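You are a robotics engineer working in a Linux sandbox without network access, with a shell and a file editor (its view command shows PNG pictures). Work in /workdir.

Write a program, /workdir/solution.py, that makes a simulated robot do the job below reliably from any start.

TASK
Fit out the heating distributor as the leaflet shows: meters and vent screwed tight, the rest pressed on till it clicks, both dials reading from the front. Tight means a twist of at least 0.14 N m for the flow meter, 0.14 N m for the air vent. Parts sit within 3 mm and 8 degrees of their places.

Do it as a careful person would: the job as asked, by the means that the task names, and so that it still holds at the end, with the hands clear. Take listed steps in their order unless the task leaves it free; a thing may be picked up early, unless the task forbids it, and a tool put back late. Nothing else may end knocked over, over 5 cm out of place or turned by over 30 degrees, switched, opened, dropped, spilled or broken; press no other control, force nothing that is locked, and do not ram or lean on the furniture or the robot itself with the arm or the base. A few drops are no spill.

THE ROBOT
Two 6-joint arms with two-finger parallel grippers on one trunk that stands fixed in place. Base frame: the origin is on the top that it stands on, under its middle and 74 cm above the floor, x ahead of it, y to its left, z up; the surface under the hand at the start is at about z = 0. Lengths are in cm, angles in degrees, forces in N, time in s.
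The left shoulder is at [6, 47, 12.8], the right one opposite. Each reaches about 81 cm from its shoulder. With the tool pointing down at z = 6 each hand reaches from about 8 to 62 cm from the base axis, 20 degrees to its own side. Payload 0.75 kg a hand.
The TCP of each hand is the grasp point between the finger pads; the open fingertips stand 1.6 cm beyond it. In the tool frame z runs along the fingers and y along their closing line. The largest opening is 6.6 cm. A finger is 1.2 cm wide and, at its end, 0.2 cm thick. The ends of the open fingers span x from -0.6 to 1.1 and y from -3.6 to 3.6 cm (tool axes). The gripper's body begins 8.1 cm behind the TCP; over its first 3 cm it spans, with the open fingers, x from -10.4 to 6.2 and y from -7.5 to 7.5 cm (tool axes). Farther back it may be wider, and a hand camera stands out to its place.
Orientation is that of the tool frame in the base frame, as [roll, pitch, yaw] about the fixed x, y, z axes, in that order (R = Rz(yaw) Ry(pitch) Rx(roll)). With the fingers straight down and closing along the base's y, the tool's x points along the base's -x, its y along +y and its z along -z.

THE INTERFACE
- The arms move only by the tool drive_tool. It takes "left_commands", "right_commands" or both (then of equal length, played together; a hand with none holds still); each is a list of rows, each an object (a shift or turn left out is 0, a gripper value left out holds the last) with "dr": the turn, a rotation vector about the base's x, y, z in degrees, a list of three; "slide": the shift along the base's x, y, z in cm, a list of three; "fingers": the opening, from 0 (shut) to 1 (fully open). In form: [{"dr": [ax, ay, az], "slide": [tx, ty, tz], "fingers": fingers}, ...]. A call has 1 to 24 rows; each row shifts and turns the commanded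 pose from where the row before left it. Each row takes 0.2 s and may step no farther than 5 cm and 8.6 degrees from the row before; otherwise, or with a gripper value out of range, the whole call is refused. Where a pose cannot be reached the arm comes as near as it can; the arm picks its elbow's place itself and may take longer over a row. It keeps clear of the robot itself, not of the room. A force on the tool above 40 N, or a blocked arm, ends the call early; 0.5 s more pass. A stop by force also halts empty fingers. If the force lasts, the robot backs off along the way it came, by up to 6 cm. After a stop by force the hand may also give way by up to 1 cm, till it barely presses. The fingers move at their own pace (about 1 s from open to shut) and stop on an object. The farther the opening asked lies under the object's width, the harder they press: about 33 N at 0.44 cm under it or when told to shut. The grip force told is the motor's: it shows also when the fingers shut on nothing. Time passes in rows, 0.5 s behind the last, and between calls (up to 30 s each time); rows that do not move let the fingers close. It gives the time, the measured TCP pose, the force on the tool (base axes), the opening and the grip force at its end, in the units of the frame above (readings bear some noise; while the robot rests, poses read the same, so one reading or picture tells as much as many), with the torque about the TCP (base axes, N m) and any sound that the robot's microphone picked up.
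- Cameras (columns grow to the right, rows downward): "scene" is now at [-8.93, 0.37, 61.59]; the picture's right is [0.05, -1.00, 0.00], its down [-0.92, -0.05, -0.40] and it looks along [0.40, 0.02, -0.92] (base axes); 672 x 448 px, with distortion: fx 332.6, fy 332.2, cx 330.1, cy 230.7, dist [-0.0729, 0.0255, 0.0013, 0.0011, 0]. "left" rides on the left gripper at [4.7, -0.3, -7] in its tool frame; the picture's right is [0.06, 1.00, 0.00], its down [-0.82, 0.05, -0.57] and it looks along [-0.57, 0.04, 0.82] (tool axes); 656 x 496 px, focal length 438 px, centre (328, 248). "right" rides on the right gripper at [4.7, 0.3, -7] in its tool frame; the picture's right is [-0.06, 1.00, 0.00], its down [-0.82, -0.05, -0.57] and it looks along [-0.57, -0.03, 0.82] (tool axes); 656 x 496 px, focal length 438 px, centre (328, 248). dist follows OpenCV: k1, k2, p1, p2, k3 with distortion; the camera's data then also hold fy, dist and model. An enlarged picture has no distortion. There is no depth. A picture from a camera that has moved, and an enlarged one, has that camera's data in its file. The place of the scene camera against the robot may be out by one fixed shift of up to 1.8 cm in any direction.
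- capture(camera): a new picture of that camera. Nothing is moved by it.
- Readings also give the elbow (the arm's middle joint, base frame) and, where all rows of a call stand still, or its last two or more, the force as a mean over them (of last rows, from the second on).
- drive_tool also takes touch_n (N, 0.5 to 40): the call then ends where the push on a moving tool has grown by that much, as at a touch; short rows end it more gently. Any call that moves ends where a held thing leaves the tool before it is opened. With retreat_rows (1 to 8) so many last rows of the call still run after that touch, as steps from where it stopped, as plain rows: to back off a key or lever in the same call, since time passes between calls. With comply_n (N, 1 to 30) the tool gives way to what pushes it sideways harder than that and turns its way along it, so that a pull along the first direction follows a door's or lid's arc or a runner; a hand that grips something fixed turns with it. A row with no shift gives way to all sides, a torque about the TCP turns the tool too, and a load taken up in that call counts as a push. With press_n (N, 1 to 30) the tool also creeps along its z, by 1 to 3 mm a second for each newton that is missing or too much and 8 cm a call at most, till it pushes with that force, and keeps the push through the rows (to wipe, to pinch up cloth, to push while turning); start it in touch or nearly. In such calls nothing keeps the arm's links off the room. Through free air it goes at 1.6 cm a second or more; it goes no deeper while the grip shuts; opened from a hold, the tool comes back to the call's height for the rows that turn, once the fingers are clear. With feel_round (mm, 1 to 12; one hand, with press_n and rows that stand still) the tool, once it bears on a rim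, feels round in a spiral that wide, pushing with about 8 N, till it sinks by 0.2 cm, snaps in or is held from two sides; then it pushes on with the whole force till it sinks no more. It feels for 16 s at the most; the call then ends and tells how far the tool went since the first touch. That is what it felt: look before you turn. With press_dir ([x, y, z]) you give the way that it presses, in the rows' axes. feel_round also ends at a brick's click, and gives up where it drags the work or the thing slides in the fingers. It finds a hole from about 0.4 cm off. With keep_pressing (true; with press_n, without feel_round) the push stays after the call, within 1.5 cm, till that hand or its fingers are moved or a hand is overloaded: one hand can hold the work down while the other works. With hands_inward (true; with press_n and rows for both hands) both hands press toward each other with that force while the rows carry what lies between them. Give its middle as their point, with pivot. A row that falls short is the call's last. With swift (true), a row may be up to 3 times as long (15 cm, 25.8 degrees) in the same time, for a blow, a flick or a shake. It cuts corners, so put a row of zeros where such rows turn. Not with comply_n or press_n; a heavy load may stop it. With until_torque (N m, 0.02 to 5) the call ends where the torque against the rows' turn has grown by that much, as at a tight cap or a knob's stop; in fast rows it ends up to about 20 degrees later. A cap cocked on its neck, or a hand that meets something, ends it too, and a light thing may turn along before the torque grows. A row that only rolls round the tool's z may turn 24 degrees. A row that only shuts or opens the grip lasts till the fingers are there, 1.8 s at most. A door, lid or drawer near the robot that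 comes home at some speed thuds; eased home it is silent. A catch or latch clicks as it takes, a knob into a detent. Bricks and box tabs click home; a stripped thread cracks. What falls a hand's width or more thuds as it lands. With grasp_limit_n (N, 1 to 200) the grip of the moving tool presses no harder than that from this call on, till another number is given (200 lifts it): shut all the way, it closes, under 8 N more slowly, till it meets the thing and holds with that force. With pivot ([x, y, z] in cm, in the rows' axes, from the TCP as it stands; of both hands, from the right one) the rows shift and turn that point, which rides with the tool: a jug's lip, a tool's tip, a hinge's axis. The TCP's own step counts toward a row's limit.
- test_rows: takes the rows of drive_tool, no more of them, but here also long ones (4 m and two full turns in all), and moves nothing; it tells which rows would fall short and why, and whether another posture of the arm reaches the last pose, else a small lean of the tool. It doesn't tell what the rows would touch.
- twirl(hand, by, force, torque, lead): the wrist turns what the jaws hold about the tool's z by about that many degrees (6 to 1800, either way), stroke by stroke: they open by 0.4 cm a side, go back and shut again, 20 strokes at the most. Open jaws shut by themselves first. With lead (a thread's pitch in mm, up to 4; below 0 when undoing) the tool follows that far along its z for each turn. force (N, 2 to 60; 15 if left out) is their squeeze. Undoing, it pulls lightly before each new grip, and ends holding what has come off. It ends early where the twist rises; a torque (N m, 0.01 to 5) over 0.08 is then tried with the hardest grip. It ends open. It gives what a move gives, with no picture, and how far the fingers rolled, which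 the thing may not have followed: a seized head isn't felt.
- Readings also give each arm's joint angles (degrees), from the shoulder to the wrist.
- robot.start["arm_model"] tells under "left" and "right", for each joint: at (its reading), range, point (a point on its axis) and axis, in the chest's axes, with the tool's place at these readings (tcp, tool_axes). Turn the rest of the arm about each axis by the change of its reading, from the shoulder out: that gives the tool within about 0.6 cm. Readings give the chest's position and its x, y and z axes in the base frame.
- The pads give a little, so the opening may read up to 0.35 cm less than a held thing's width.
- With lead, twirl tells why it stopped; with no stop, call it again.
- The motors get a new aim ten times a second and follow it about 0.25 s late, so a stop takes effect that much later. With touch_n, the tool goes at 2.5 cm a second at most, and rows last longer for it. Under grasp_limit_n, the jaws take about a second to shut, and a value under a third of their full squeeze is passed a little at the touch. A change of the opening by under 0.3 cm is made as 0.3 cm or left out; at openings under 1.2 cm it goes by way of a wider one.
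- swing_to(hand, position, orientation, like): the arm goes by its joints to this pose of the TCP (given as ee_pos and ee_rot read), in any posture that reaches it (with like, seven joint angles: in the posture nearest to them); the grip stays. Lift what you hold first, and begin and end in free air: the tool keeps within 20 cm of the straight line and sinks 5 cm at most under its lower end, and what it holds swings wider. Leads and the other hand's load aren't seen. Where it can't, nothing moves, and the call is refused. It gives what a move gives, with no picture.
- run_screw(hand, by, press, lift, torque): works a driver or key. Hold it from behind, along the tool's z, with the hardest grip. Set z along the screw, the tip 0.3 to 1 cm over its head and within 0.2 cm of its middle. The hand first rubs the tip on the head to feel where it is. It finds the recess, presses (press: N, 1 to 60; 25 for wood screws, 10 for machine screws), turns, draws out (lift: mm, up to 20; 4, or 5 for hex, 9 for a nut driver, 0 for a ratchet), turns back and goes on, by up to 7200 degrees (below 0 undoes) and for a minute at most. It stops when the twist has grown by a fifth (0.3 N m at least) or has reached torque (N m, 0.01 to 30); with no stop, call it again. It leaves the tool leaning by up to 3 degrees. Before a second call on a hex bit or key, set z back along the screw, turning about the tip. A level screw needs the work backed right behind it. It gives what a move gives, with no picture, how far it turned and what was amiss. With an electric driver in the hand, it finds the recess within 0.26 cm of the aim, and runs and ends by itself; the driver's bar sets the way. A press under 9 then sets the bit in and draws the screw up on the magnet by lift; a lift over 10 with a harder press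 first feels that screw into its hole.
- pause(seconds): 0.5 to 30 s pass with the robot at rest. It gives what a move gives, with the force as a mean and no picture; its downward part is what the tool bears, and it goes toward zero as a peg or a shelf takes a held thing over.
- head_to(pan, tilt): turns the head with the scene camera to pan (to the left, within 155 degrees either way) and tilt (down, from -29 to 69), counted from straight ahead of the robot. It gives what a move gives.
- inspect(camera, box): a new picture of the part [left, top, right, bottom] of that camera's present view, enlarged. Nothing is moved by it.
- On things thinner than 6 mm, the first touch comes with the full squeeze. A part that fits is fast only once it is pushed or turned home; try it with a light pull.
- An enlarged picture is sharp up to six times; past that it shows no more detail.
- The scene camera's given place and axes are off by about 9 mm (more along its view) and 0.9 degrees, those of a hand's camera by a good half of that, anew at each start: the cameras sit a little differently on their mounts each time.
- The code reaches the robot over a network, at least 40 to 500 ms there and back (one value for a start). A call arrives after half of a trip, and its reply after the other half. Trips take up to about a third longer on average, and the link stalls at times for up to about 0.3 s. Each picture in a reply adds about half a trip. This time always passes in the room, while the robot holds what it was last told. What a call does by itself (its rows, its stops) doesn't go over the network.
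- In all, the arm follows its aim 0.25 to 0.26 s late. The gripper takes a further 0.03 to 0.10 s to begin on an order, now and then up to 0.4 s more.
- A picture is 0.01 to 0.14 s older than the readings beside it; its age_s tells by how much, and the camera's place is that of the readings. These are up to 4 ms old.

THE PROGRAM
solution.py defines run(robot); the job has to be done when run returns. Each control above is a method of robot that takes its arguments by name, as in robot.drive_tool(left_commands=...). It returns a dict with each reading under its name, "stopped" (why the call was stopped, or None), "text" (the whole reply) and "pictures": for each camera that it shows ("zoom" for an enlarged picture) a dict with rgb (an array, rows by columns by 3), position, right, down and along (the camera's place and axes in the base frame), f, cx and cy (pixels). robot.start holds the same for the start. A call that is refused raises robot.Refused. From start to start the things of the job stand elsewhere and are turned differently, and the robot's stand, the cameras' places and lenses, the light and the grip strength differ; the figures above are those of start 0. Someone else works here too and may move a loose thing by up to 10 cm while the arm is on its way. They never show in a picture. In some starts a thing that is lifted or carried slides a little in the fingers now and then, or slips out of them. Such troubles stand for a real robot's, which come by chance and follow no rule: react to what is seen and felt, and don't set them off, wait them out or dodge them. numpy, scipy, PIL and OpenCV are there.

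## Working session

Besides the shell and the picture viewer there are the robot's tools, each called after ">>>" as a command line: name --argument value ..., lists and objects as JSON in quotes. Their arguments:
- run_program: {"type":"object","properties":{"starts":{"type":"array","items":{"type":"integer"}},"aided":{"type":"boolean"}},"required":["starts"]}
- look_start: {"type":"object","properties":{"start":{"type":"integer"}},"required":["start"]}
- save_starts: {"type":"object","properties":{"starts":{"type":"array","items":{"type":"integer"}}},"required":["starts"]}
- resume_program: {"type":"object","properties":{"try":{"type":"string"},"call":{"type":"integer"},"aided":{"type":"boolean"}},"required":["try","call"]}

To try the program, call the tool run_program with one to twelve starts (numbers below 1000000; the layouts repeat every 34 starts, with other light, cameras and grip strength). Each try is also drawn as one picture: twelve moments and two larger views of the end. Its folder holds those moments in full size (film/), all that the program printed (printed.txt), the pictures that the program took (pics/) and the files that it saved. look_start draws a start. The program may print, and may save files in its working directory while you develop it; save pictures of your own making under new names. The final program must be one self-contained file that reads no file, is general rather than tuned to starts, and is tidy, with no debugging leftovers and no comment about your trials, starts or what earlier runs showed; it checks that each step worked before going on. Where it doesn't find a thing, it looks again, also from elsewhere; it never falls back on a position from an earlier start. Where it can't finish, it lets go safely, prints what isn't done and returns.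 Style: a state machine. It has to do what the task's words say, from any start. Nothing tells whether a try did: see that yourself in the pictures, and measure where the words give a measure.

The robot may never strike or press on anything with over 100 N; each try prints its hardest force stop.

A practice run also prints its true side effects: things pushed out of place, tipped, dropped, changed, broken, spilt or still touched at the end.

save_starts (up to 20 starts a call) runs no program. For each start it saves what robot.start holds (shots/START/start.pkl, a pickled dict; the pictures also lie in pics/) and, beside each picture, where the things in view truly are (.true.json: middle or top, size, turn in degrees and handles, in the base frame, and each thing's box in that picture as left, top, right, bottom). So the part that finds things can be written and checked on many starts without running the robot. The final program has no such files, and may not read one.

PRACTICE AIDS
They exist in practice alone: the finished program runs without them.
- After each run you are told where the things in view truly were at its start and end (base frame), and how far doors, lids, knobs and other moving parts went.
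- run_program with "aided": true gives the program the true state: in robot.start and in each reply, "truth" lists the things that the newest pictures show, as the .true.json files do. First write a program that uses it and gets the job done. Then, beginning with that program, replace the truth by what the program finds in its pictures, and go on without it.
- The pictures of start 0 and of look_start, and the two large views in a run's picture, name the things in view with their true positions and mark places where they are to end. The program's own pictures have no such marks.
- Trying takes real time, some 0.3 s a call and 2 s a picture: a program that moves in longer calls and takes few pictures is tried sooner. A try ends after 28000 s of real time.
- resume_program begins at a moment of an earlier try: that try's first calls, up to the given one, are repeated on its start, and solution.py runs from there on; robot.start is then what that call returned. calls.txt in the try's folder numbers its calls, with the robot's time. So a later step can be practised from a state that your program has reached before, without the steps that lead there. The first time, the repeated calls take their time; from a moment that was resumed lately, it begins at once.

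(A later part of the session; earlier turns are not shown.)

>>> run_program --starts '[17,22,23,25,51,52,53,54,55,56,57,59]' --aided true

```text
start 17: the program ran to its end; ended at 2056 s after 1501 calls; force stops 23, the hardest at 51 N; side effects: none; picture: runs/039_start17/film.png
truly, at the start (base frame, cm): heating distributor middle [31.5, 5.6, 5.5], turned -90.0 degrees; flow meter middle [42.0, 43.5, 4.8], turned -90.0 degrees; flow meter middle [42.0, 37.9, 4.8], turned -90.0 degrees; flow meter middle [42.0, 32.3, 4.8], turned -90.0 degrees; flow meter middle [42.0, 26.7, 4.8], turned -90.0 degrees; air vent middle [42.0, -32.2, 5.2], turned -90.0 degrees; lock collar middle [37.0, 28.7, 1.9], turned 22.0 degrees; lock collar middle [31.6, 28.7, 1.9], turned 7.0 degrees; lock collar middle [48.0, 40.7, 1.5], turned -74.0 degrees; lock collar middle [26.5, 27.5, 1.9], turned 21.0 degrees; adaptor ring middle [37.2, 40.7, 1.8], turned -61.0 degrees; adaptor ring middle [29.2, 35.5, 1.8], turned 42.0 degrees; adaptor ring middle [13.6, 33.5, 0.6], turned 38.0 degrees; adaptor ring middle [18.3, 45.6, 1.8], turned -135.0 degrees; actuator head middle [45.7, 3.1, 3.2], turned -84.0 degrees; actuator head middle [58.2, -23.0, 2.0], turned 175.0 degrees
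truly, at the end (base frame, cm): heating distributor middle [31.5, 5.7, 5.5], turned -90.0 degrees; flow meter middle [35.1, 1.8, 11.2], turned 174.0 degrees; flow meter middle [35.1, -3.7, 11.2], turned -115.0 degrees; flow meter middle [35.1, 12.8, 11.2], turned -121.0 degrees; flow meter middle [35.1, 7.3, 11.2], turned -119.0 degrees; air vent middle [35.1, -9.1, 10.8], turned -66.0 degrees; lock collar middle [35.1, 1.8, 9.7], turned 116.0 degrees; lock collar middle [35.1, -3.7, 9.7], turned -66.0 degrees; lock collar middle [35.1, 12.8, 9.7], turned -121.0 degrees; lock collar middle [35.1, 7.3, 9.7], turned 97.0 degrees; adaptor ring middle [27.9, -3.6, 8.6], turned -98.0 degrees; adaptor ring middle [27.9, 1.9, 8.6], turned 5.0 degrees; adaptor ring middle [27.9, 7.4, 8.6], turned -18.0 degrees; adaptor ring middle [18.3, 45.6, 1.8], turned -135.0 degrees; actuator head middle [27.9, -3.7, 10.8], turned 113.0 degrees; actuator head middle [18.5, -31.3, 3.2], turned -176.0 degrees
pick: stopped in row 1 (left hand): the force on the tool passed its limit at 51 N (the readings are from after the stop); the commanded pose is now the measured one
pick: something is in the fingers' way
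pick: something is in the fingers' way
pick: something is in the fingers' way
pick: something is in the fingers' way
pick: something is in the fingers' way
pick: something is in the fingers' way
approach: no way to take hold of this adaptor ring
approach: no way to take hold of this adaptor ring
approach: no way to take hold of this adaptor ring
approach: no way to take hold of this adaptor ring
approach: no way to take hold of this adaptor ring
approach: no way to take hold of this adaptor ring
approach: no way to take hold of this adaptor ring
approach: no way to take hold of this adaptor ring
pick: something is in the fingers' way
approach: no way to take hold of this adaptor ring
approach: no way to take hold of this adaptor ring
approach: no way to take hold of this adaptor ring
approach: no way to take hold of this adaptor ring
approach: no way to take hold of this adaptor ring
pick: the actuator head isn't where it was
carry: stopped in row 7 (left hand): the held thing left the tool; the commanded pose is now the measured one
CRASH drive(commands, opening) and free:
       ~~~~~~~~~~^^^^^^^^^^^^^^^^^^^
  File "solution.py", line 985, in drive
    reply = self.robot.drive_tool(**{self.hand + "_commands": rows}, **options)
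  File "solution.py", line 2598, in call
    if s.n > CAP or time.time() - T0 > 60 * MINUTES: raise KeyError('cap')
                                                     ^^^^^^^^^^^^^^^^^^^^^
KeyError: 'cap'

start 22: the program ran to its end; ended at 1574 s after 1003 calls; force stops 1, the hardest at 40 N; side effects: none; picture: runs/039_start22/film.png
truly, at the start (base frame, cm): heating distributor middle [31.5, -4.4, 5.5], turned -90.0 degrees; flow meter middle [42.2, 40.0, 1.2], turned 71.0 degrees; flow meter middle [42.0, 27.9, 4.8], turned -90.0 degrees; flow meter middle [42.0, 22.3, 4.8], turned -90.0 degrees; flow meter middle [42.9, 11.3, 2.4], turned 161.0 degrees; air vent middle [42.0, -42.2, 5.2], turned -90.0 degrees; lock collar middle [48.3, 25.4, 1.4], turned 171.0 degrees; lock collar middle [35.3, 25.3, 1.9], turned -90.0 degrees; lock collar middle [32.5, 33.9, 1.9], turned 3.0 degrees; lock collar middle [48.4, 32.4, 1.4], turned 62.0 degrees; adaptor ring middle [28.7, 25.3, 1.8], turned -90.0 degrees; adaptor ring middle [30.8, 40.2, 0.6], turned 137.0 degrees; adaptor ring middle [10.2, 19.8, 0.6], turned 65.0 degrees; adaptor ring middle [23.0, 33.3, 1.8], turned 85.0 degrees; actuator head middle [44.6, -18.0, 3.2], turned 173.0 degrees; actuator head middle [35.4, -40.9, 3.2], turned -60.0 degrees
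truly, at the end (base frame, cm): heating distributor middle [31.5, -4.4, 5.5], turned -90.0 degrees; flow meter middle [35.1, 2.8, 11.2], turned 8.0 degrees; flow meter middle [35.1, -8.2, 11.2], turned -126.0 degrees; flow meter middle [35.1, -2.7, 11.2], turned -118.0 degrees; flow meter middle [35.1, -13.7, 11.2], turned -118.0 degrees; air vent middle [35.1, -19.1, 10.8], turned -145.0 degrees; lock collar middle [35.1, -2.7, 9.7], turned 94.0 degrees; lock collar middle [35.1, -8.2, 9.7], turned -150.0 degrees; lock collar middle [35.1, -13.7, 9.7], turned -57.0 degrees; lock collar middle [35.1, 2.8, 9.7], turned -3.0 degrees; actuator head middle [27.9, 2.8, 10.8], turned -131.0 degrees; actuator head middle [27.9, -2.7, 10.8], turned -151.0 degrees; actuator head middle [27.9, -8.2, 10.8], turned -102.0 degrees; actuator head middle [27.9, -13.7, 10.8], turned 153.0 degrees; red thermometer middle [35.1, 8.5, 9.5], turned -89.0 degrees; blue thermometer middle [27.9, 8.5, 9.5], turned -89.0 degrees
The distributor is fitted out.

start 23: the program ran to its end; ended at 1378 s after 982 calls; force stops 1, the hardest at 40 N; side effects: none; picture: runs/039_start23/film.png
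truly, at the start (base frame, cm): heating distributor middle [34.5, -3.6, 5.5], turned 179.0 degrees; flow meter middle [42.0, 33.5, 4.8], turned -90.0 degrees; flow meter middle [42.0, 27.9, 4.8], turned -90.0 degrees; flow meter middle [42.0, 22.3, 4.8], turned -90.0 degrees; flow meter middle [41.8, 9.5, 2.4], turned -155.0 degrees; air vent middle [42.0, -42.2, 5.2], turned -90.0 degrees; lock collar middle [27.3, 18.2, 1.9], turned -149.0 degrees; lock collar middle [35.3, 25.3, 1.9], turned -90.0 degrees; lock collar middle [48.0, 23.9, 1.5], turned -37.0 degrees; lock collar middle [47.9, 30.8, 1.6], turned -55.0 degrees; adaptor ring middle [28.7, 25.3, 1.8], turned -90.0 degrees; adaptor ring middle [28.7, 32.1, 1.8], turned -90.0 degrees; adaptor ring middle [12.3, 28.1, 0.6], turned 165.0 degrees; adaptor ring middle [23.1, 33.0, 1.8], turned 98.0 degrees; actuator head middle [39.1, -23.5, 3.2], turned -121.0 degrees; actuator head middle [36.1, -40.1, 3.2], turned 106.0 degrees
truly, at the end (base frame, cm): heating distributor middle [34.4, -3.6, 5.5], turned 179.0 degrees; flow meter middle [36.1, -7.2, 11.2], turned -133.0 degrees; flow meter middle [41.6, -7.3, 11.2], turned -143.0 degrees; flow meter middle [30.6, -7.2, 11.2], turned -128.0 degrees; flow meter middle [25.1, -7.1, 11.2], turned 61.0 degrees; air vent middle [19.7, -7.0, 10.8], turned -28.0 degrees; lock collar middle [30.6, -7.2, 9.7], turned -172.0 degrees; lock collar middle [25.1, -7.1, 9.7], turned -141.0 degrees; lock collar middle [36.1, -7.2, 9.7], turned -101.0 degrees; lock collar middle [41.6, -7.3, 9.7], turned -128.0 degrees; actuator head middle [41.7, -0.1, 10.8], turned -170.0 degrees; actuator head middle [36.2, 0.0, 10.8], turned -42.0 degrees; actuator head middle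 [30.7, 0.0, 10.8], turned 171.0 degrees; actuator head middle [25.2, 0.1, 10.8], turned 163.0 degrees; red thermometer middle [47.3, -7.4, 9.5], turned 179.0 degrees; blue thermometer middle [47.4, -0.2, 9.6], turned -180.0 degrees
The distributor is fitted out.

start 25: the program ran to its end; ended at 1670 s after 966 calls; force stops 0; side effects: none; picture: runs/039_start25/film.png
truly, at the start (base frame, cm): heating distributor middle [31.5, -4.4, 5.5], turned -90.0 degrees; flow meter middle [42.0, 33.5, 4.8], turned -90.0 degrees; flow meter middle [42.0, 27.9, 4.8], turned -90.0 degrees; flow meter middle [42.0, 22.3, 4.8], turned -90.0 degrees; flow meter middle [42.0, 16.7, 4.8], turned -90.0 degrees; air vent middle [42.0, -42.2, 5.2], turned -90.0 degrees; lock collar middle [47.8, 20.5, 1.6], turned 49.0 degrees; lock collar middle [35.8, 20.5, 1.9], turned -128.0 degrees; lock collar middle [48.1, 26.9, 1.5], turned 50.0 degrees; lock collar middle [29.0, 22.3, 1.9], turned -134.0 degrees; adaptor ring middle [36.9, 31.2, 1.8], turned 105.0 degrees; adaptor ring middle [28.2, 28.6, 1.8], turned 121.0 degrees; adaptor ring middle [13.5, 23.4, 0.6], turned 116.0 degrees; adaptor ring middle [17.1, 30.7, 1.4], turned -72.0 degrees; actuator head middle [43.7, -8.3, 3.2], turned 125.0 degrees; actuator head middle [31.8, -38.3, 3.2], turned 137.0 degrees
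truly, at the end (base frame, cm): heating distributor middle [31.5, -4.4, 5.5], turned -90.0 degrees; flow meter middle [35.1, -13.7, 11.2], turned -50.0 degrees; flow meter middle [35.1, -8.2, 11.2], turned -137.0 degrees; flow meter middle [35.1, -2.7, 11.2], turned -115.0 degrees; flow meter middle [35.1, 2.8, 11.2], turned 166.0 degrees; air vent middle [35.1, -19.1, 10.8], turned -59.0 degrees; lock collar middle [35.1, 2.8, 9.7], turned -22.0 degrees; lock collar middle [35.1, -8.2, 9.7], turned -168.0 degrees; lock collar middle [35.1, -2.7, 9.7], turned 33.0 degrees; lock collar middle [35.1, -13.7, 9.7], turned -177.0 degrees; actuator head middle [27.9, 2.8, 10.8], turned -102.0 degrees; actuator head middle [27.9, -2.7, 10.8], turned -148.0 degrees; actuator head middle [27.9, -8.2, 10.8], turned -169.0 degrees; actuator head middle [27.9, -13.7, 10.8], turned -136.0 degrees; red thermometer middle [35.1, 8.5, 9.5], turned -89.0 degrees; blue thermometer middle [27.9, 8.5, 9.5], turned -90.0 degrees
The distributor is fitted out.

start 51: the program ran to its end; ended at 1428 s after 1009 calls; force stops 1, the hardest at 40 N; side effects: none; picture: runs/039_start51/film.png
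truly, at the start (base frame, cm): heating distributor middle [31.5, 5.6, 5.5], turned -90.0 degrees; flow meter middle [42.0, 43.5, 4.8], turned -90.0 degrees; flow meter middle [42.0, 37.9, 4.8], turned -90.0 degrees; flow meter middle [42.0, 32.3, 4.8], turned -90.0 degrees; flow meter middle [42.0, 26.7, 4.8], turned -90.0 degrees; air vent middle [42.0, -32.2, 5.2], turned -90.0 degrees; lock collar middle [37.0, 28.7, 1.9], turned 22.0 degrees; lock collar middle [31.6, 28.7, 1.9], turned 7.0 degrees; lock collar middle [48.0, 40.7, 1.5], turned -74.0 degrees; lock collar middle [26.5, 27.5, 1.9], turned 21.0 degrees; adaptor ring middle [37.2, 40.7, 1.8], turned -61.0 degrees; adaptor ring middle [29.2, 35.5, 1.8], turned 42.0 degrees; adaptor ring middle [13.6, 33.5, 0.6], turned 38.0 degrees; adaptor ring middle [18.3, 45.6, 1.8], turned -135.0 degrees; actuator head middle [45.7, 3.1, 3.2], turned -84.0 degrees; actuator head middle [58.2, -23.0, 2.0], turned 175.0 degrees
truly, at the end (base frame, cm): heating distributor middle [31.5, 5.6, 5.5], turned -90.0 degrees; flow meter middle [35.1, 1.8, 11.2], turned 111.0 degrees; flow meter middle [35.1, -3.7, 11.2], turned -150.0 degrees; flow meter middle [35.1, 12.8, 11.2], turned -114.0 degrees; flow meter middle [35.1, 7.3, 11.2], turned -106.0 degrees; air vent middle [35.1, -9.1, 10.8], turned 98.0 degrees; lock collar middle [35.1, -3.7, 9.7], turned -29.0 degrees; lock collar middle [35.1, 1.8, 9.7], turned 135.0 degrees; lock collar middle [35.1, 12.8, 9.7], turned -123.0 degrees; lock collar middle [35.1, 7.3, 9.7], turned 6.0 degrees; actuator head middle [27.9, 12.8, 10.8], turned 60.0 degrees; actuator head middle [27.9, 7.3, 10.8], turned -16.0 degrees; actuator head middle [27.9, 1.8, 10.8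], turned -154.0 degrees; actuator head middle [27.9, -3.7, 10.8], turned 173.0 degrees; red thermometer middle [35.1, 18.5, 9.5], turned -90.0 degrees; blue thermometer middle [27.9, 18.5, 9.5], turned -91.0 degrees
The distributor is fitted out.

start 52: the program ran to its end; ended at 1723 s after 1071 calls; force stops 1, the hardest at 40 N; side effects: none; picture: runs/039_start52/film.png
truly, at the start (base frame, cm): heating distributor middle [31.5, -4.4, 5.5], turned -90.0 degrees; flow meter middle [42.0, 33.5, 4.8], turned -90.0 degrees; flow meter middle [42.0, 27.9, 4.8], turned -90.0 degrees; flow meter middle [42.0, 22.3, 4.8], turned -90.0 degrees; flow meter middle [43.4, 5.3, 2.4], turned -83.0 degrees; air vent middle [42.0, -42.2, 5.2], turned -90.0 degrees; lock collar middle [47.0, 29.8, 1.9], turned 0.0 degrees; lock collar middle [36.2, 28.3, 1.9], turned 10.0 degrees; lock collar middle [37.2, 34.5, 1.9], turned 167.0 degrees; lock collar middle [36.8, 18.0, 1.9], turned 141.0 degrees; adaptor ring middle [48.3, 21.4, 1.2], turned 71.0 degrees; adaptor ring middle [30.6, 31.7, 1.8], turned 86.0 degrees; adaptor ring middle [18.0, 33.6, 1.8], turned 106.0 degrees; adaptor ring middle [8.0, 28.6, 0.6], turned 125.0 degrees; actuator head middle [46.3, -20.2, 3.2], turned 162.0 degrees; actuator head middle [37.0, -40.9, 3.2], turned 76.0 degrees
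truly, at the end (base frame, cm): heating distributor middle [31.4, -4.4, 5.5], turned -90.0 degrees; flow meter middle [35.0, -2.8, 11.2], turned -129.0 degrees; flow meter middle [35.0, -8.2, 11.2], turned -146.0 degrees; flow meter middle [35.0, 2.7, 11.2], turned -117.0 degrees; flow meter middle [34.9, -13.7, 11.2], turned -134.0 degrees; air vent middle [34.9, -19.1, 10.8], turned -117.0 degrees; lock collar middle [34.9, -13.7, 9.7], turned -89.0 degrees; lock collar middle [35.0, -2.8, 9.7], turned 151.0 degrees; lock collar middle [35.0, 2.7, 9.7], turned 136.0 degrees; lock collar middle [35.0, -8.2, 9.7], turned 85.0 degrees; actuator head middle [27.8, 2.8, 10.8], turned -139.0 degrees; actuator head middle [27.8, -2.7, 10.8], turned 69.0 degrees; actuator head middle [27.8, -8.2, 10.8], turned -121.0 degrees; actuator head middle [27.7, -13.7, 10.8], turned 180.0 degrees; red thermometer middle [35.1, 8.5, 9.6], turned -91.0 degrees; blue thermometer middle [27.9, 8.5, 9.5], turned -91.0 degrees
carry: stopped in row 7 (right hand): the held thing left the tool; the commanded pose is now the measured one
The distributor is fitted out.

start 53: the program ran to its end; ended at 1376 s after 935 calls; force stops 0; side effects: none; picture: runs/039_start53/film.png
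truly, at the start (base frame, cm): heating distributor middle [32.2, -5.0, 5.5], turned -90.0 degrees; flow meter middle [42.9, 32.8, 4.8], turned -90.0 degrees; flow meter middle [42.8, 27.2, 4.8], turned -90.0 degrees; flow meter middle [42.8, 21.6, 4.8], turned -90.0 degrees; flow meter middle [42.3, 10.7, 2.4], turned 121.0 degrees; air vent middle [42.5, -42.9, 5.2], turned -90.0 degrees; lock collar middle [35.0, 19.1, 1.9], turned 25.0 degrees; lock collar middle [37.4, 32.8, 1.9], turned 115.0 degrees; lock collar middle [47.9, 24.2, 1.9], turned 54.0 degrees; lock collar middle [48.7, 31.3, 1.6], turned -101.0 degrees; adaptor ring middle [29.9, 22.8, 1.8], turned 1.0 degrees; adaptor ring middle [28.9, 31.0, 1.8], turned -176.0 degrees; adaptor ring middle [1.8, 18.6, 0.6], turned -119.0 degrees; adaptor ring middle [22.7, 18.5, 1.8], turned 93.0 degrees; actuator head middle [45.7, -3.6, 3.2], turned 146.0 degrees; actuator head middle [33.2, -38.7, 3.2], turned 113.0 degrees
truly, at the end (base frame, cm): heating distributor middle [32.1, -5.0, 5.5], turned -90.0 degrees; flow meter middle [35.8, 2.2, 11.2], turned -171.0 degrees; flow meter middle [35.7, -3.3, 11.2], turned -137.0 degrees; flow meter middle [35.7, -8.8, 11.2], turned -128.0 degrees; flow meter middle [35.7, -14.3, 11.2], turned 163.0 degrees; air vent middle [35.6, -19.7, 10.8], turned -56.0 degrees; lock collar middle [35.7, -14.3, 9.7], turned -39.0 degrees; lock collar middle [35.7, -8.8, 9.7], turned 32.0 degrees; lock collar middle [35.8, 2.2, 9.7], turned 28.0 degrees; lock collar middle [35.7, -3.3, 9.7], turned -120.0 degrees; actuator head middle [28.6, 2.2, 10.8], turned -131.0 degrees; actuator head middle [28.5, -3.3, 10.8], turned -140.0 degrees; actuator head middle [28.5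, -8.8, 10.8], turned -168.0 degrees; actuator head middle [28.5, -14.3, 10.8], turned -158.0 degrees; red thermometer middle [35.8, 7.8, 9.5], turned -89.0 degrees; blue thermometer middle [28.6, 7.9, 9.5], turned -91.0 degrees
The distributor is fitted out.

start 54: the program ran to its end; ended at 1756 s after 988 calls; force stops 1, the hardest at 40 N; side effects: none; picture: runs/039_start54/film.png
truly, at the start (base frame, cm): heating distributor middle [34.8, -2.8, 5.5], turned -96.0 degrees; flow meter middle [42.0, 33.5, 4.8], turned -90.0 degrees; flow meter middle [42.0, 27.9, 4.8], turned -90.0 degrees; flow meter middle [42.0, 22.3, 4.8], turned -90.0 degrees; flow meter middle [42.0, 16.7, 4.8], turned -90.0 degrees; air vent middle [42.0, -42.2, 5.2], turned -90.0 degrees; lock collar middle [35.5, 19.8, 1.9], turned -149.0 degrees; lock collar middle [46.4, 33.8, 1.9], turned -171.0 degrees; lock collar middle [32.0, 32.3, 1.9], turned 111.0 degrees; lock collar middle [47.8, 19.4, 1.6], turned -42.0 degrees; adaptor ring middle [30.1, 24.8, 1.8], turned 4.0 degrees; adaptor ring middle [42.4, 39.7, 0.6], turned -127.0 degrees; adaptor ring middle [13.4, 25.5, 0.6], turned 66.0 degrees; adaptor ring middle [19.7, 33.9, 1.8], turned 152.0 degrees; actuator head middle [38.0, -25.0, 3.2], turned -40.0 degrees; actuator head middle [26.1, -28.0, 3.2], turned -140.0 degrees
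truly, at the end (base frame, cm): heating distributor middle [34.7, -2.9, 5.5], turned -96.0 degrees; flow meter middle [38.5, -1.5, 11.2], turned -159.0 degrees; flow meter middle [37.9, -7.0, 11.2], turned -126.0 degrees; flow meter middle [39.1, 3.9, 11.2], turned -149.0 degrees; flow meter middle [37.3, -12.5, 11.2], turned -168.0 degrees; air vent middle [36.7, -17.9, 10.8], turned -116.0 degrees; lock collar middle [38.5, -1.5, 9.7], turned -49.0 degrees; lock collar middle [37.9, -7.0, 9.7], turned 119.0 degrees; lock collar middle [37.3, -12.5, 9.7], turned 38.0 degrees; lock collar middle [39.1, 3.9, 9.7], turned -62.0 degrees; actuator head middle [31.9, 4.7, 10.8], turned -163.0 degrees; actuator head middle [31.3, -0.8, 10.8], turned -146.0 degrees; actuator head middle [30.7, -6.3, 10.8], turned 98.0 degrees; actuator head middle [30.2, -11.7, 10.8], turned 178.0 degrees; red thermometer middle [39.7, 9.6, 9.5], turned -97.0 degrees; blue thermometer middle [32.5, 10.4, 9.5], turned -97.0 degrees
The distributor is fitted out.

start 55: the program ran to its end; ended at 1339 s after 916 calls; force stops 1, the hardest at 40 N; side effects: none; picture: runs/039_start55/film.png
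truly, at the start (base frame, cm): heating distributor middle [29.4, 1.7, 5.5], turned 82.0 degrees; flow meter middle [44.5, 46.1, 1.2], turned -120.0 degrees; flow meter middle [42.1, 32.6, 4.8], turned -92.0 degrees; flow meter middle [41.9, 27.0, 4.8], turned -92.0 degrees; flow meter middle [41.8, 21.4, 4.8], turned -92.0 degrees; air vent middle [40.0, -37.5, 5.2], turned -92.0 degrees; lock collar middle [29.2, 30.8, 1.9], turned -118.0 degrees; lock collar middle [36.2, 25.2, 1.9], turned -147.0 degrees; lock collar middle [47.2, 37.5, 1.9], turned 63.0 degrees; lock collar middle [28.5, 23.6, 1.9], turned -92.0 degrees; adaptor ring middle [27.2, 40.6, 1.8], turned 12.0 degrees; adaptor ring middle [46.6, 31.8, 1.8], turned -91.0 degrees; adaptor ring middle [11.2, 25.5, 0.6], turned 81.0 degrees; adaptor ring middle [18.3, 25.1, 1.8], turned 124.0 degrees; actuator head middle [43.4, -10.3, 3.2], turned 133.0 degrees; actuator head middle [32.2, -39.4, 3.2], turned -70.0 degrees
truly, at the end (base frame, cm): heating distributor middle [29.4, 1.8, 5.5], turned 82.0 degrees; flow meter middle [27.0, 11.5, 11.2], turned -44.0 degrees; flow meter middle [24.9, -4.9, 11.2], turned -133.0 degrees; flow meter middle [26.3, 6.0, 11.2], turned -131.0 degrees; flow meter middle [25.6, 0.6, 11.2], turned 158.0 degrees; air vent middle [27.8, 16.9, 10.8], turned -7.0 degrees; lock collar middle [27.0, 11.5, 9.7], turned -160.0 degrees; lock collar middle [26.3, 6.0, 9.7], turned -170.0 degrees; lock collar middle [25.6, 0.6, 9.7], turned 8.0 degrees; lock collar middle [24.9, -4.9, 9.7], turned 51.0 degrees; adaptor ring middle [32.7, -0.4, 8.6], turned 62.0 degrees; actuator head middle [32.0, -5.8, 10.8], turned -35.0 degrees; actuator head middle [32.7, -0.4, 10.8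], turned 10.0 degrees; actuator head middle [33.5, 5.1, 10.8], turned 133.0 degrees; actuator head middle [34.2, 10.5, 10.8], turned -40.0 degrees; red thermometer middle [24.1, -10.5, 9.5], turned 82.0 degrees
The distributor is fitted out.

start 56: the program ran to its end; ended at 1704 s after 1006 calls; force stops 1, the hardest at 40 N; side effects: none; picture: runs/039_start56/film.png
truly, at the start (base frame, cm): heating distributor middle [31.5, -4.4, 5.5], turned -90.0 degrees; flow meter middle [42.2, 40.0, 1.2], turned 71.0 degrees; flow meter middle [42.0, 27.9, 4.8], turned -90.0 degrees; flow meter middle [42.0, 22.3, 4.8], turned -90.0 degrees; flow meter middle [42.9, 11.3, 2.4], turned 161.0 degrees; air vent middle [42.0, -42.2, 5.2], turned -90.0 degrees; lock collar middle [48.3, 25.4, 1.4], turned 171.0 degrees; lock collar middle [35.3, 25.3, 1.9], turned -90.0 degrees; lock collar middle [32.5, 33.9, 1.9], turned 3.0 degrees; lock collar middle [48.4, 32.4, 1.4], turned 62.0 degrees; adaptor ring middle [28.7, 25.3, 1.8], turned -90.0 degrees; adaptor ring middle [30.8, 40.2, 0.6], turned 137.0 degrees; adaptor ring middle [10.2, 19.8, 0.6], turned 65.0 degrees; adaptor ring middle [23.0, 33.3, 1.8], turned 85.0 degrees; actuator head middle [44.6, -18.0, 3.2], turned 173.0 degrees; actuator head middle [35.4, -40.9, 3.2], turned -60.0 degrees
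truly, at the end (base frame, cm): heating distributor middle [31.5, -4.4, 5.5], turned -90.0 degrees; flow meter middle [35.1, 2.8, 11.2], turned 45.0 degrees; flow meter middle [35.1, -8.2, 11.2], turned -124.0 degrees; flow meter middle [35.1, -2.7, 11.2], turned 164.0 degrees; flow meter middle [35.1, -13.7, 11.2], turned -132.0 degrees; air vent middle [35.1, -19.1, 10.8], turned -65.0 degrees; lock collar middle [35.1, -2.7, 9.7], turned 96.0 degrees; lock collar middle [35.1, -8.2, 9.7], turned -136.0 degrees; lock collar middle [35.1, -13.7, 9.7], turned -65.0 degrees; lock collar middle [35.1, 2.8, 9.7], turned -4.0 degrees; actuator head middle [27.9, 2.8, 10.8], turned -131.0 degrees; actuator head middle [27.9, -2.7, 10.8], turned -149.0 degrees; actuator head middle [27.9, -8.2, 10.8], turned -96.0 degrees; actuator head middle [27.9, -13.7, 10.8], turned 145.0 degrees; red thermometer middle [35.1, 8.5, 9.5], turned -90.0 degrees; blue thermometer middle [27.9, 8.5, 9.5], turned -90.0 degrees
The distributor is fitted out.

start 57: the program ran to its end; ended at 1757 s after 994 calls; force stops 0; side effects: none; picture: runs/039_start57/film.png
truly, at the start (base frame, cm): heating distributor middle [34.5, -3.6, 5.5], turned 179.0 degrees; flow meter middle [42.0, 33.5, 4.8], turned -90.0 degrees; flow meter middle [42.0, 27.9, 4.8], turned -90.0 degrees; flow meter middle [42.0, 22.3, 4.8], turned -90.0 degrees; flow meter middle [41.8, 9.5, 2.4], turned -155.0 degrees; air vent middle [42.0, -42.2, 5.2], turned -90.0 degrees; lock collar middle [27.3, 18.2, 1.9], turned -149.0 degrees; lock collar middle [35.3, 25.3, 1.9], turned -90.0 degrees; lock collar middle [48.0, 23.9, 1.5], turned -37.0 degrees; lock collar middle [47.9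, 30.8, 1.6], turned -55.0 degrees; adaptor ring middle [28.7, 25.3, 1.8], turned -90.0 degrees; adaptor ring middle [28.7, 32.1, 1.8], turned -90.0 degrees; adaptor ring middle [12.3, 28.1, 0.6], turned 165.0 degrees; adaptor ring middle [23.1, 33.0, 1.8], turned 98.0 degrees; actuator head middle [39.1, -23.5, 3.2], turned -121.0 degrees; actuator head middle [36.1, -40.1, 3.2], turned 106.0 degrees
truly, at the end (base frame, cm): heating distributor middle [34.5, -3.6, 5.5], turned 178.0 degrees; flow meter middle [30.5, -7.1, 11.2], turned -147.0 degrees; flow meter middle [36.0, -7.3, 11.2], turned -138.0 degrees; flow meter middle [41.5, -7.5, 11.2], turned -139.0 degrees; flow meter middle [25.0, -6.9, 11.2], turned 44.0 degrees; air vent middle [19.6, -6.7, 10.8], turned -32.0 degrees; lock collar middle [30.5, -7.1, 9.7], turned -170.0 degrees; lock collar middle [25.0, -6.9, 9.7], turned 159.0 degrees; lock collar middle [41.5, -7.5, 9.7], turned -97.0 degrees; lock collar middle [36.0, -7.3, 9.7], turned -139.0 degrees; actuator head middle [41.7, -0.3, 10.8], turned -168.0 degrees; actuator head middle [36.3, -0.1, 10.8], turned -17.0 degrees; actuator head middle [30.8, 0.1, 10.8], turned 146.0 degrees; actuator head middle [25.3, 0.3, 10.8], turned 171.0 degrees; red thermometer middle [47.2, -7.7, 9.5], turned 179.0 degrees; blue thermometer middle [47.5, -0.5, 9.5], turned 178.0 degrees
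pick: the lock collar isn't where it was
The distributor is fitted out.

start 59: the program ran to its end; ended at 1592 s after 982 calls; force stops 0; side effects: none; picture: runs/039_start59/film.png
truly, at the start (base frame, cm): heating distributor middle [31.5, -4.4, 5.5], turned -90.0 degrees; flow meter middle [42.0, 33.5, 4.8], turned -90.0 degrees; flow meter middle [42.0, 27.9, 4.8], turned -90.0 degrees; flow meter middle [42.0, 22.3, 4.8], turned -90.0 degrees; flow meter middle [42.0, 16.7, 4.8], turned -90.0 degrees; air vent middle [42.0, -42.2, 5.2], turned -90.0 degrees; lock collar middle [47.8, 20.5, 1.6], turned 49.0 degrees; lock collar middle [35.8, 20.5, 1.9], turned -128.0 degrees; lock collar middle [48.1, 26.9, 1.5], turned 50.0 degrees; lock collar middle [29.0, 22.3, 1.9], turned -134.0 degrees; adaptor ring middle [36.9, 31.2, 1.8], turned 105.0 degrees; adaptor ring middle [28.2, 28.6, 1.8], turned 121.0 degrees; adaptor ring middle [13.5, 23.4, 0.6], turned 116.0 degrees; adaptor ring middle [17.1, 30.7, 1.4], turned -72.0 degrees; actuator head middle [43.7, -8.3, 3.2], turned 125.0 degrees; actuator head middle [31.8, -38.3, 3.2], turned 137.0 degrees
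truly, at the end (base frame, cm): heating distributor middle [31.5, -4.4, 5.5], turned -90.0 degrees; flow meter middle [35.1, -13.7, 11.2], turned 10.0 degrees; flow meter middle [35.1, 2.8, 11.2], turned -133.0 degrees; flow meter middle [35.1, -2.7, 11.2], turned 29.0 degrees; flow meter middle [35.1, -8.2, 11.2], turned -127.0 degrees; air vent middle [35.1, -19.1, 10.8], turned -55.0 degrees; lock collar middle [35.1, 2.8, 9.7], turned -22.0 degrees; lock collar middle [35.1, -13.7, 9.7], turned -166.0 degrees; lock collar middle [35.1, -2.7, 9.7], turned 36.0 degrees; lock collar middle [35.1, -8.2, 9.7], turned -166.0 degrees; actuator head middle [27.9, 2.8, 10.8], turned -112.0 degrees; actuator head middle [27.9, -2.7, 10.8], turned -148.0 degrees; actuator head middle [27.9, -8.2, 10.8], turned -171.0 degrees; actuator head middle [27.9, -13.7, 10.8], turned -139.0 degrees; red thermometer middle [35.1, 8.5, 9.5], turned -89.0 degrees; blue thermometer middle [27.9, 8.5, 9.5], turned -90.0 degrees
The distributor is fitted out.
```

```bash
cd /workdir; ./S 39 17 | grep -n "adaptor" | head -70 | cut -c1-170
```

```text
48:APPROACH #520 t877 ('adaptor ring', 3) left sb0.0 at [39.24 39.98 1.66] tilt 0 cost 1.9 left slant 15 elbow 131
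49:CARRY #529 t886 ('adaptor ring', 3) left sb0.0
50:PERCH #532 t893 ('adaptor ring', 3) left sb0.0 at [28.52 -3.92 11.81] tilt 1 cost 1.7 left slant 15 elbow 65
51:PRESS_ON_TOP #542 t901 ('adaptor ring', 3) left sb0.0 at [28.41 -4.24 8.74] tilt 0 cost 0.3 right slant 0 elbow 75
53:APPROACH #552 t918 ('adaptor ring', 2) right sb0.0 at [31.05 35.02 1.63] tilt 0 cost 0.6 left slant 5 elbow 136
54:CARRY #562 t931 ('adaptor ring', 2) left sb0.0
55:PERCH #564 t935 ('adaptor ring', 2) left sb0.0 at [28.54 1.5 11.57] tilt 0 cost 0.3 left slant 5 elbow 72
56:PRESS #571 t940 ('adaptor ring', 2) left sb0.0
58:APPROACH #576 t945 ('adaptor ring', 1) left sb0.0 at [15.33 33.44 0.5] tilt 0 cost 1.9 left slant 15 elbow 145
59:CARRY #585 t955 ('adaptor ring', 1) left sb0.0
60:PERCH #587 t958 ('adaptor ring', 1) left sb0.0 at [28.82 7.01 11.74] tilt 1 cost 1.5 left slant 16 elbow 74
61:PRESS_ON_TOP #596 t965 ('adaptor ring', 1) left sb0.0 at [28.72 6.8 8.71] tilt 1 cost 0.3 left slant 0 elbow 82
63:APPROACH #605 t975 ('adaptor ring', 0) left sb0.0 at [20.39 45.37 1.71] tilt 0 cost 8.8 left slant 45 elbow 137
66:RECOVER #612 t986 ('adaptor ring', 0) left sb1.0
67:APPROACH #614 t988 ('adaptor ring', 0) left sb1.0 at [20.26 45.25 1.77] tilt 0 cost 11.6 left slant 25 elbow 144
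69:RECOVER #625 t1000 ('adaptor ring', 0) left sb2.0
70:APPROACH #627 t1002 ('adaptor ring', 0) left sb2.0 at [20.23 45.32 1.76] tilt 0 cost 11.9 left slant 40 elbow 140
72:RECOVER #634 t1011 ('adaptor ring', 0) left sb3.0
73:APPROACH #636 t1013 ('adaptor ring', 0) left sb3.0 at [20.25 45.11 1.83] tilt 0 cost 8.4 left slant 40 elbow 135
75:RECOVER #645 t1026 ('adaptor ring', 0) left sb4.0
76:APPROACH #647 t1028 ('adaptor ring', 0) left sb4.0 at [20.3 45.25 1.75] tilt 0 cost 14.6 left slant 35 elbow 142
78:RECOVER #655 t1038 ('adaptor ring', 0) left sb5.0
80:APPROACH #666 t1046 ('adaptor ring', 0) left sb5.0 at [20.29 45.31 1.79] tilt 0 cost 13.3 left slant 25 elbow 145
82:RECOVER #677 t1063 ('adaptor ring', 0) left sb6.0
84:APPROACH #688 t1068 ('adaptor ring', 0) left sb6.0 at [20.3 45.31 1.78] tilt 0 cost 17.7 left slant 35 elbow 143
86:RECOVER #697 t1082 ('adaptor ring', 0) left sb7.0
88:APPROACH #708 t1088 ('adaptor ring', 0) left sb7.0 at [20.31 45.34 1.74] tilt 0 cost 19.1 left slant 45 elbow 141
89:MISHAP #710 approach no way to take hold of this adaptor ring
90:RECOVER #710 t1097 ('adaptor ring', 0) left sb8.0
92:APPROACH #721 t1105 ('adaptor ring', 0) left sb8.0 at [20.3 45.31 1.79] tilt 0 cost 16.5 left slant 30 elbow 143
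93:MISHAP #725 approach no way to take hold of this adaptor ring
94:RECOVER #725 t1120 ('adaptor ring', 0) left sb9.0
96:APPROACH #736 t1126 ('adaptor ring', 0) left sb9.0 at [20.31 45.33 1.75] tilt 0 cost 21.0 left slant 55 elbow 143
97:MISHAP #740 approach no way to take hold of this adaptor ring
98:RECOVER #740 t1140 ('adaptor ring', 0) left sb10.0
100:APPROACH #751 t1146 ('adaptor ring', 0) left sb10.0 at [20.32 45.36 1.71] tilt 0 cost 18.4 left slant 50 elbow 142
101:MISHAP #759 approach no way to take hold of this adaptor ring
102:RECOVER #759 t1170 ('adaptor ring', 0) left sb11.0
104:APPROACH #770 t1176 ('adaptor ring', 0) left sb11.0 at [20.29 45.36 1.72] tilt 0 cost 18.0 left slant 50 elbow 142
105:MISHAP #774 approach no way to take hold of this adaptor ring
106:RECOVER #774 t1189 ('adaptor ring', 0) left sb12.0
108:APPROACH #785 t1195 ('adaptor ring', 0) left sb12.0 at [20.29 45.37 1.7] tilt 0 cost 21.1 left slant 55 elbow 143
109:MISHAP #789 approach no way to take hold of this adaptor ring
110:RECOVER #789 t1208 ('adaptor ring', 0) left sb13.0
112:APPROACH #800 t1215 ('adaptor ring', 0) left sb13.0 at [20.3 45.38 1.69] tilt 0 cost 19.0 left slant 50 elbow 142
113:MISHAP #808 approach no way to take hold of this adaptor ring
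114:RECOVER #808 t1238 ('adaptor ring', 0) left sb14.0
116:APPROACH #819 t1244 ('adaptor ring', 0) left sb14.0 at [20.29 45.36 1.72] tilt 0 cost 19.2 left slant 50 elbow 143
117:MISHAP #827 approach no way to take hold of this adaptor ring
118:RECOVER #827 t1266 ('adaptor ring', 0) left sb15.0
120:APPROACH #838 t1272 ('adaptor ring', 0) left sb15.0 at [20.3 45.37 1.71] tilt 0 cost 17.0 left slant 30 elbow 145
122:RECOVER #848 t1289 ('adaptor ring', 0) left sb16.0
124:APPROACH #859 t1298 ('adaptor ring', 0) left sb16.0 at [20.31 45.39 1.68] tilt 0 cost 18.8 left slant 50 elbow 142
125:MISHAP #867 approach no way to take hold of this adaptor ring
126:RECOVER #867 t1321 ('adaptor ring', 0) left sb17.0
128:APPROACH #878 t1327 ('adaptor ring', 0) left sb17.0 at [20.31 45.38 1.7] tilt 0 cost 17.0 left slant 30 elbow 145
129:MISHAP #882 approach no way to take hold of this adaptor ring
130:RECOVER #882 t1337 ('adaptor ring', 0) left sb18.0
132:APPROACH #893 t1344 ('adaptor ring', 0) left sb18.0 at [20.31 45.4 1.68] tilt 0 cost 19.4 left slant 50 elbow 143
133:MISHAP #897 approach no way to take hold of this adaptor ring
134:RECOVER #897 t1356 ('adaptor ring', 0) left sb19.0
136:APPROACH #908 t1362 ('adaptor ring', 0) left sb19.0 at [20.31 45.39 1.7] tilt 0 cost 19.5 left slant 50 elbow 143
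137:MISHAP #916 approach no way to take hold of this adaptor ring
138:RECOVER #916 t1385 ('adaptor ring', 0) left sb20.0
140:APPROACH #927 t1391 ('adaptor ring', 0) left sb20.0 at [20.31 45.38 1.71] tilt 0 cost 20.4 left slant 50 elbow 143
141:MISHAP #931 approach no way to take hold of this adaptor ring
142:RECOVER #931 t1405 ('adaptor ring', 0) left sb21.0
```

```bash
cd /workdir && ./S 39 51 | grep -n "adaptor" | tail -22 | cut -c1-170; cat L S
```

```text
47:APPROACH #577 t903 ('adaptor ring', 3) left sb0.0 at [30.9 34.99 1.75] tilt 0 cost 1.9 left slant 15 elbow 144
48:CARRY #589 t914 ('adaptor ring', 3) left sb0.0
49:PERCH #591 t918 ('adaptor ring', 3) left sb0.0 at [28.39 -4.22 11.78] tilt 1 cost 1.6 left slant 15 elbow 66
50:PRESS_ON_TOP #603 t927 ('adaptor ring', 3) left sb0.0 at [28.3 -4.26 8.75] tilt 1 cost 0.3 right slant 0 elbow 75
52:APPROACH #613 t944 ('adaptor ring', 2) right sb0.0 at [39.21 39.84 1.66] tilt 0 cost 0.6 left slant 5 elbow 123
53:CARRY #623 t956 ('adaptor ring', 2) left sb0.0
54:PERCH #625 t962 ('adaptor ring', 2) left sb0.0 at [28.59 1.48 11.57] tilt 0 cost 0.3 left slant 5 elbow 72
55:PRESS #631 t965 ('adaptor ring', 2) left sb0.0
57:APPROACH #636 t970 ('adaptor ring', 1) left sb0.0 at [15.16 33.47 0.49] tilt 0 cost 2.0 left slant 15 elbow 146
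58:CARRY #645 t979 ('adaptor ring', 1) left sb0.0
59:PERCH #647 t982 ('adaptor ring', 1) left sb0.0 at [28.73 6.82 11.7] tilt 0 cost 1.5 left slant 16 elbow 74
60:PRESS_ON_TOP #657 t989 ('adaptor ring', 1) left sb0.0 at [28.63 6.74 8.73] tilt 2 cost 0.3 left slant 0 elbow 82
62:APPROACH #666 t999 ('adaptor ring', 0) left sb0.0 at [20.24 45.42 1.67] tilt 0 cost 9.8 left slant 45 elbow 137
63:CARRY #679 t1013 ('adaptor ring', 0) left sb0.0
64:PERCH #682 t1021 ('adaptor ring', 0) left sb0.0 at [29.04 12.41 11.56] tilt 1 cost 2.7 left slant 44 elbow 84
65:PRESS_ON_TOP #693 t1029 ('adaptor ring', 0) left sb0.0 at [28.87 12.37 8.69] tilt 1 cost 0.3 left slant 0 elbow 95
#!/bin/bash
# L run start [from_call to_call]
f=/workdir/runs/$(printf %03d $1)_start$2/log.txt
sed -E "s/(left|right) joints allow a turn[^]]*\]\|?//; /drive_tool $/d; s/ +/ /g; s/\[ /[/g; s/ \]/]/g; s/: the force on the tool passed its limit//; s/\(the readings are.*//" $f | awk -v a=${3:-0} -v b=${4:-99999} '{ if (match($0,/#[0-9]+/)) n=substr($0,RSTART+1,RLENGTH-1)+0; if (n>=a && n<=b) print }' | cut -c1-${W:-200}
#!/bin/bash
# S run start [from to]: states and events only
W=${W:-130} /workdir/L $@ | grep -E "^[A-Z]|heard|stopped|False|survey" | grep -vE "^(CHOOSE|TURN|PICK)" | sed -E "s/ cpu[0-9]+//; s/ open [0-9.]+//"
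```

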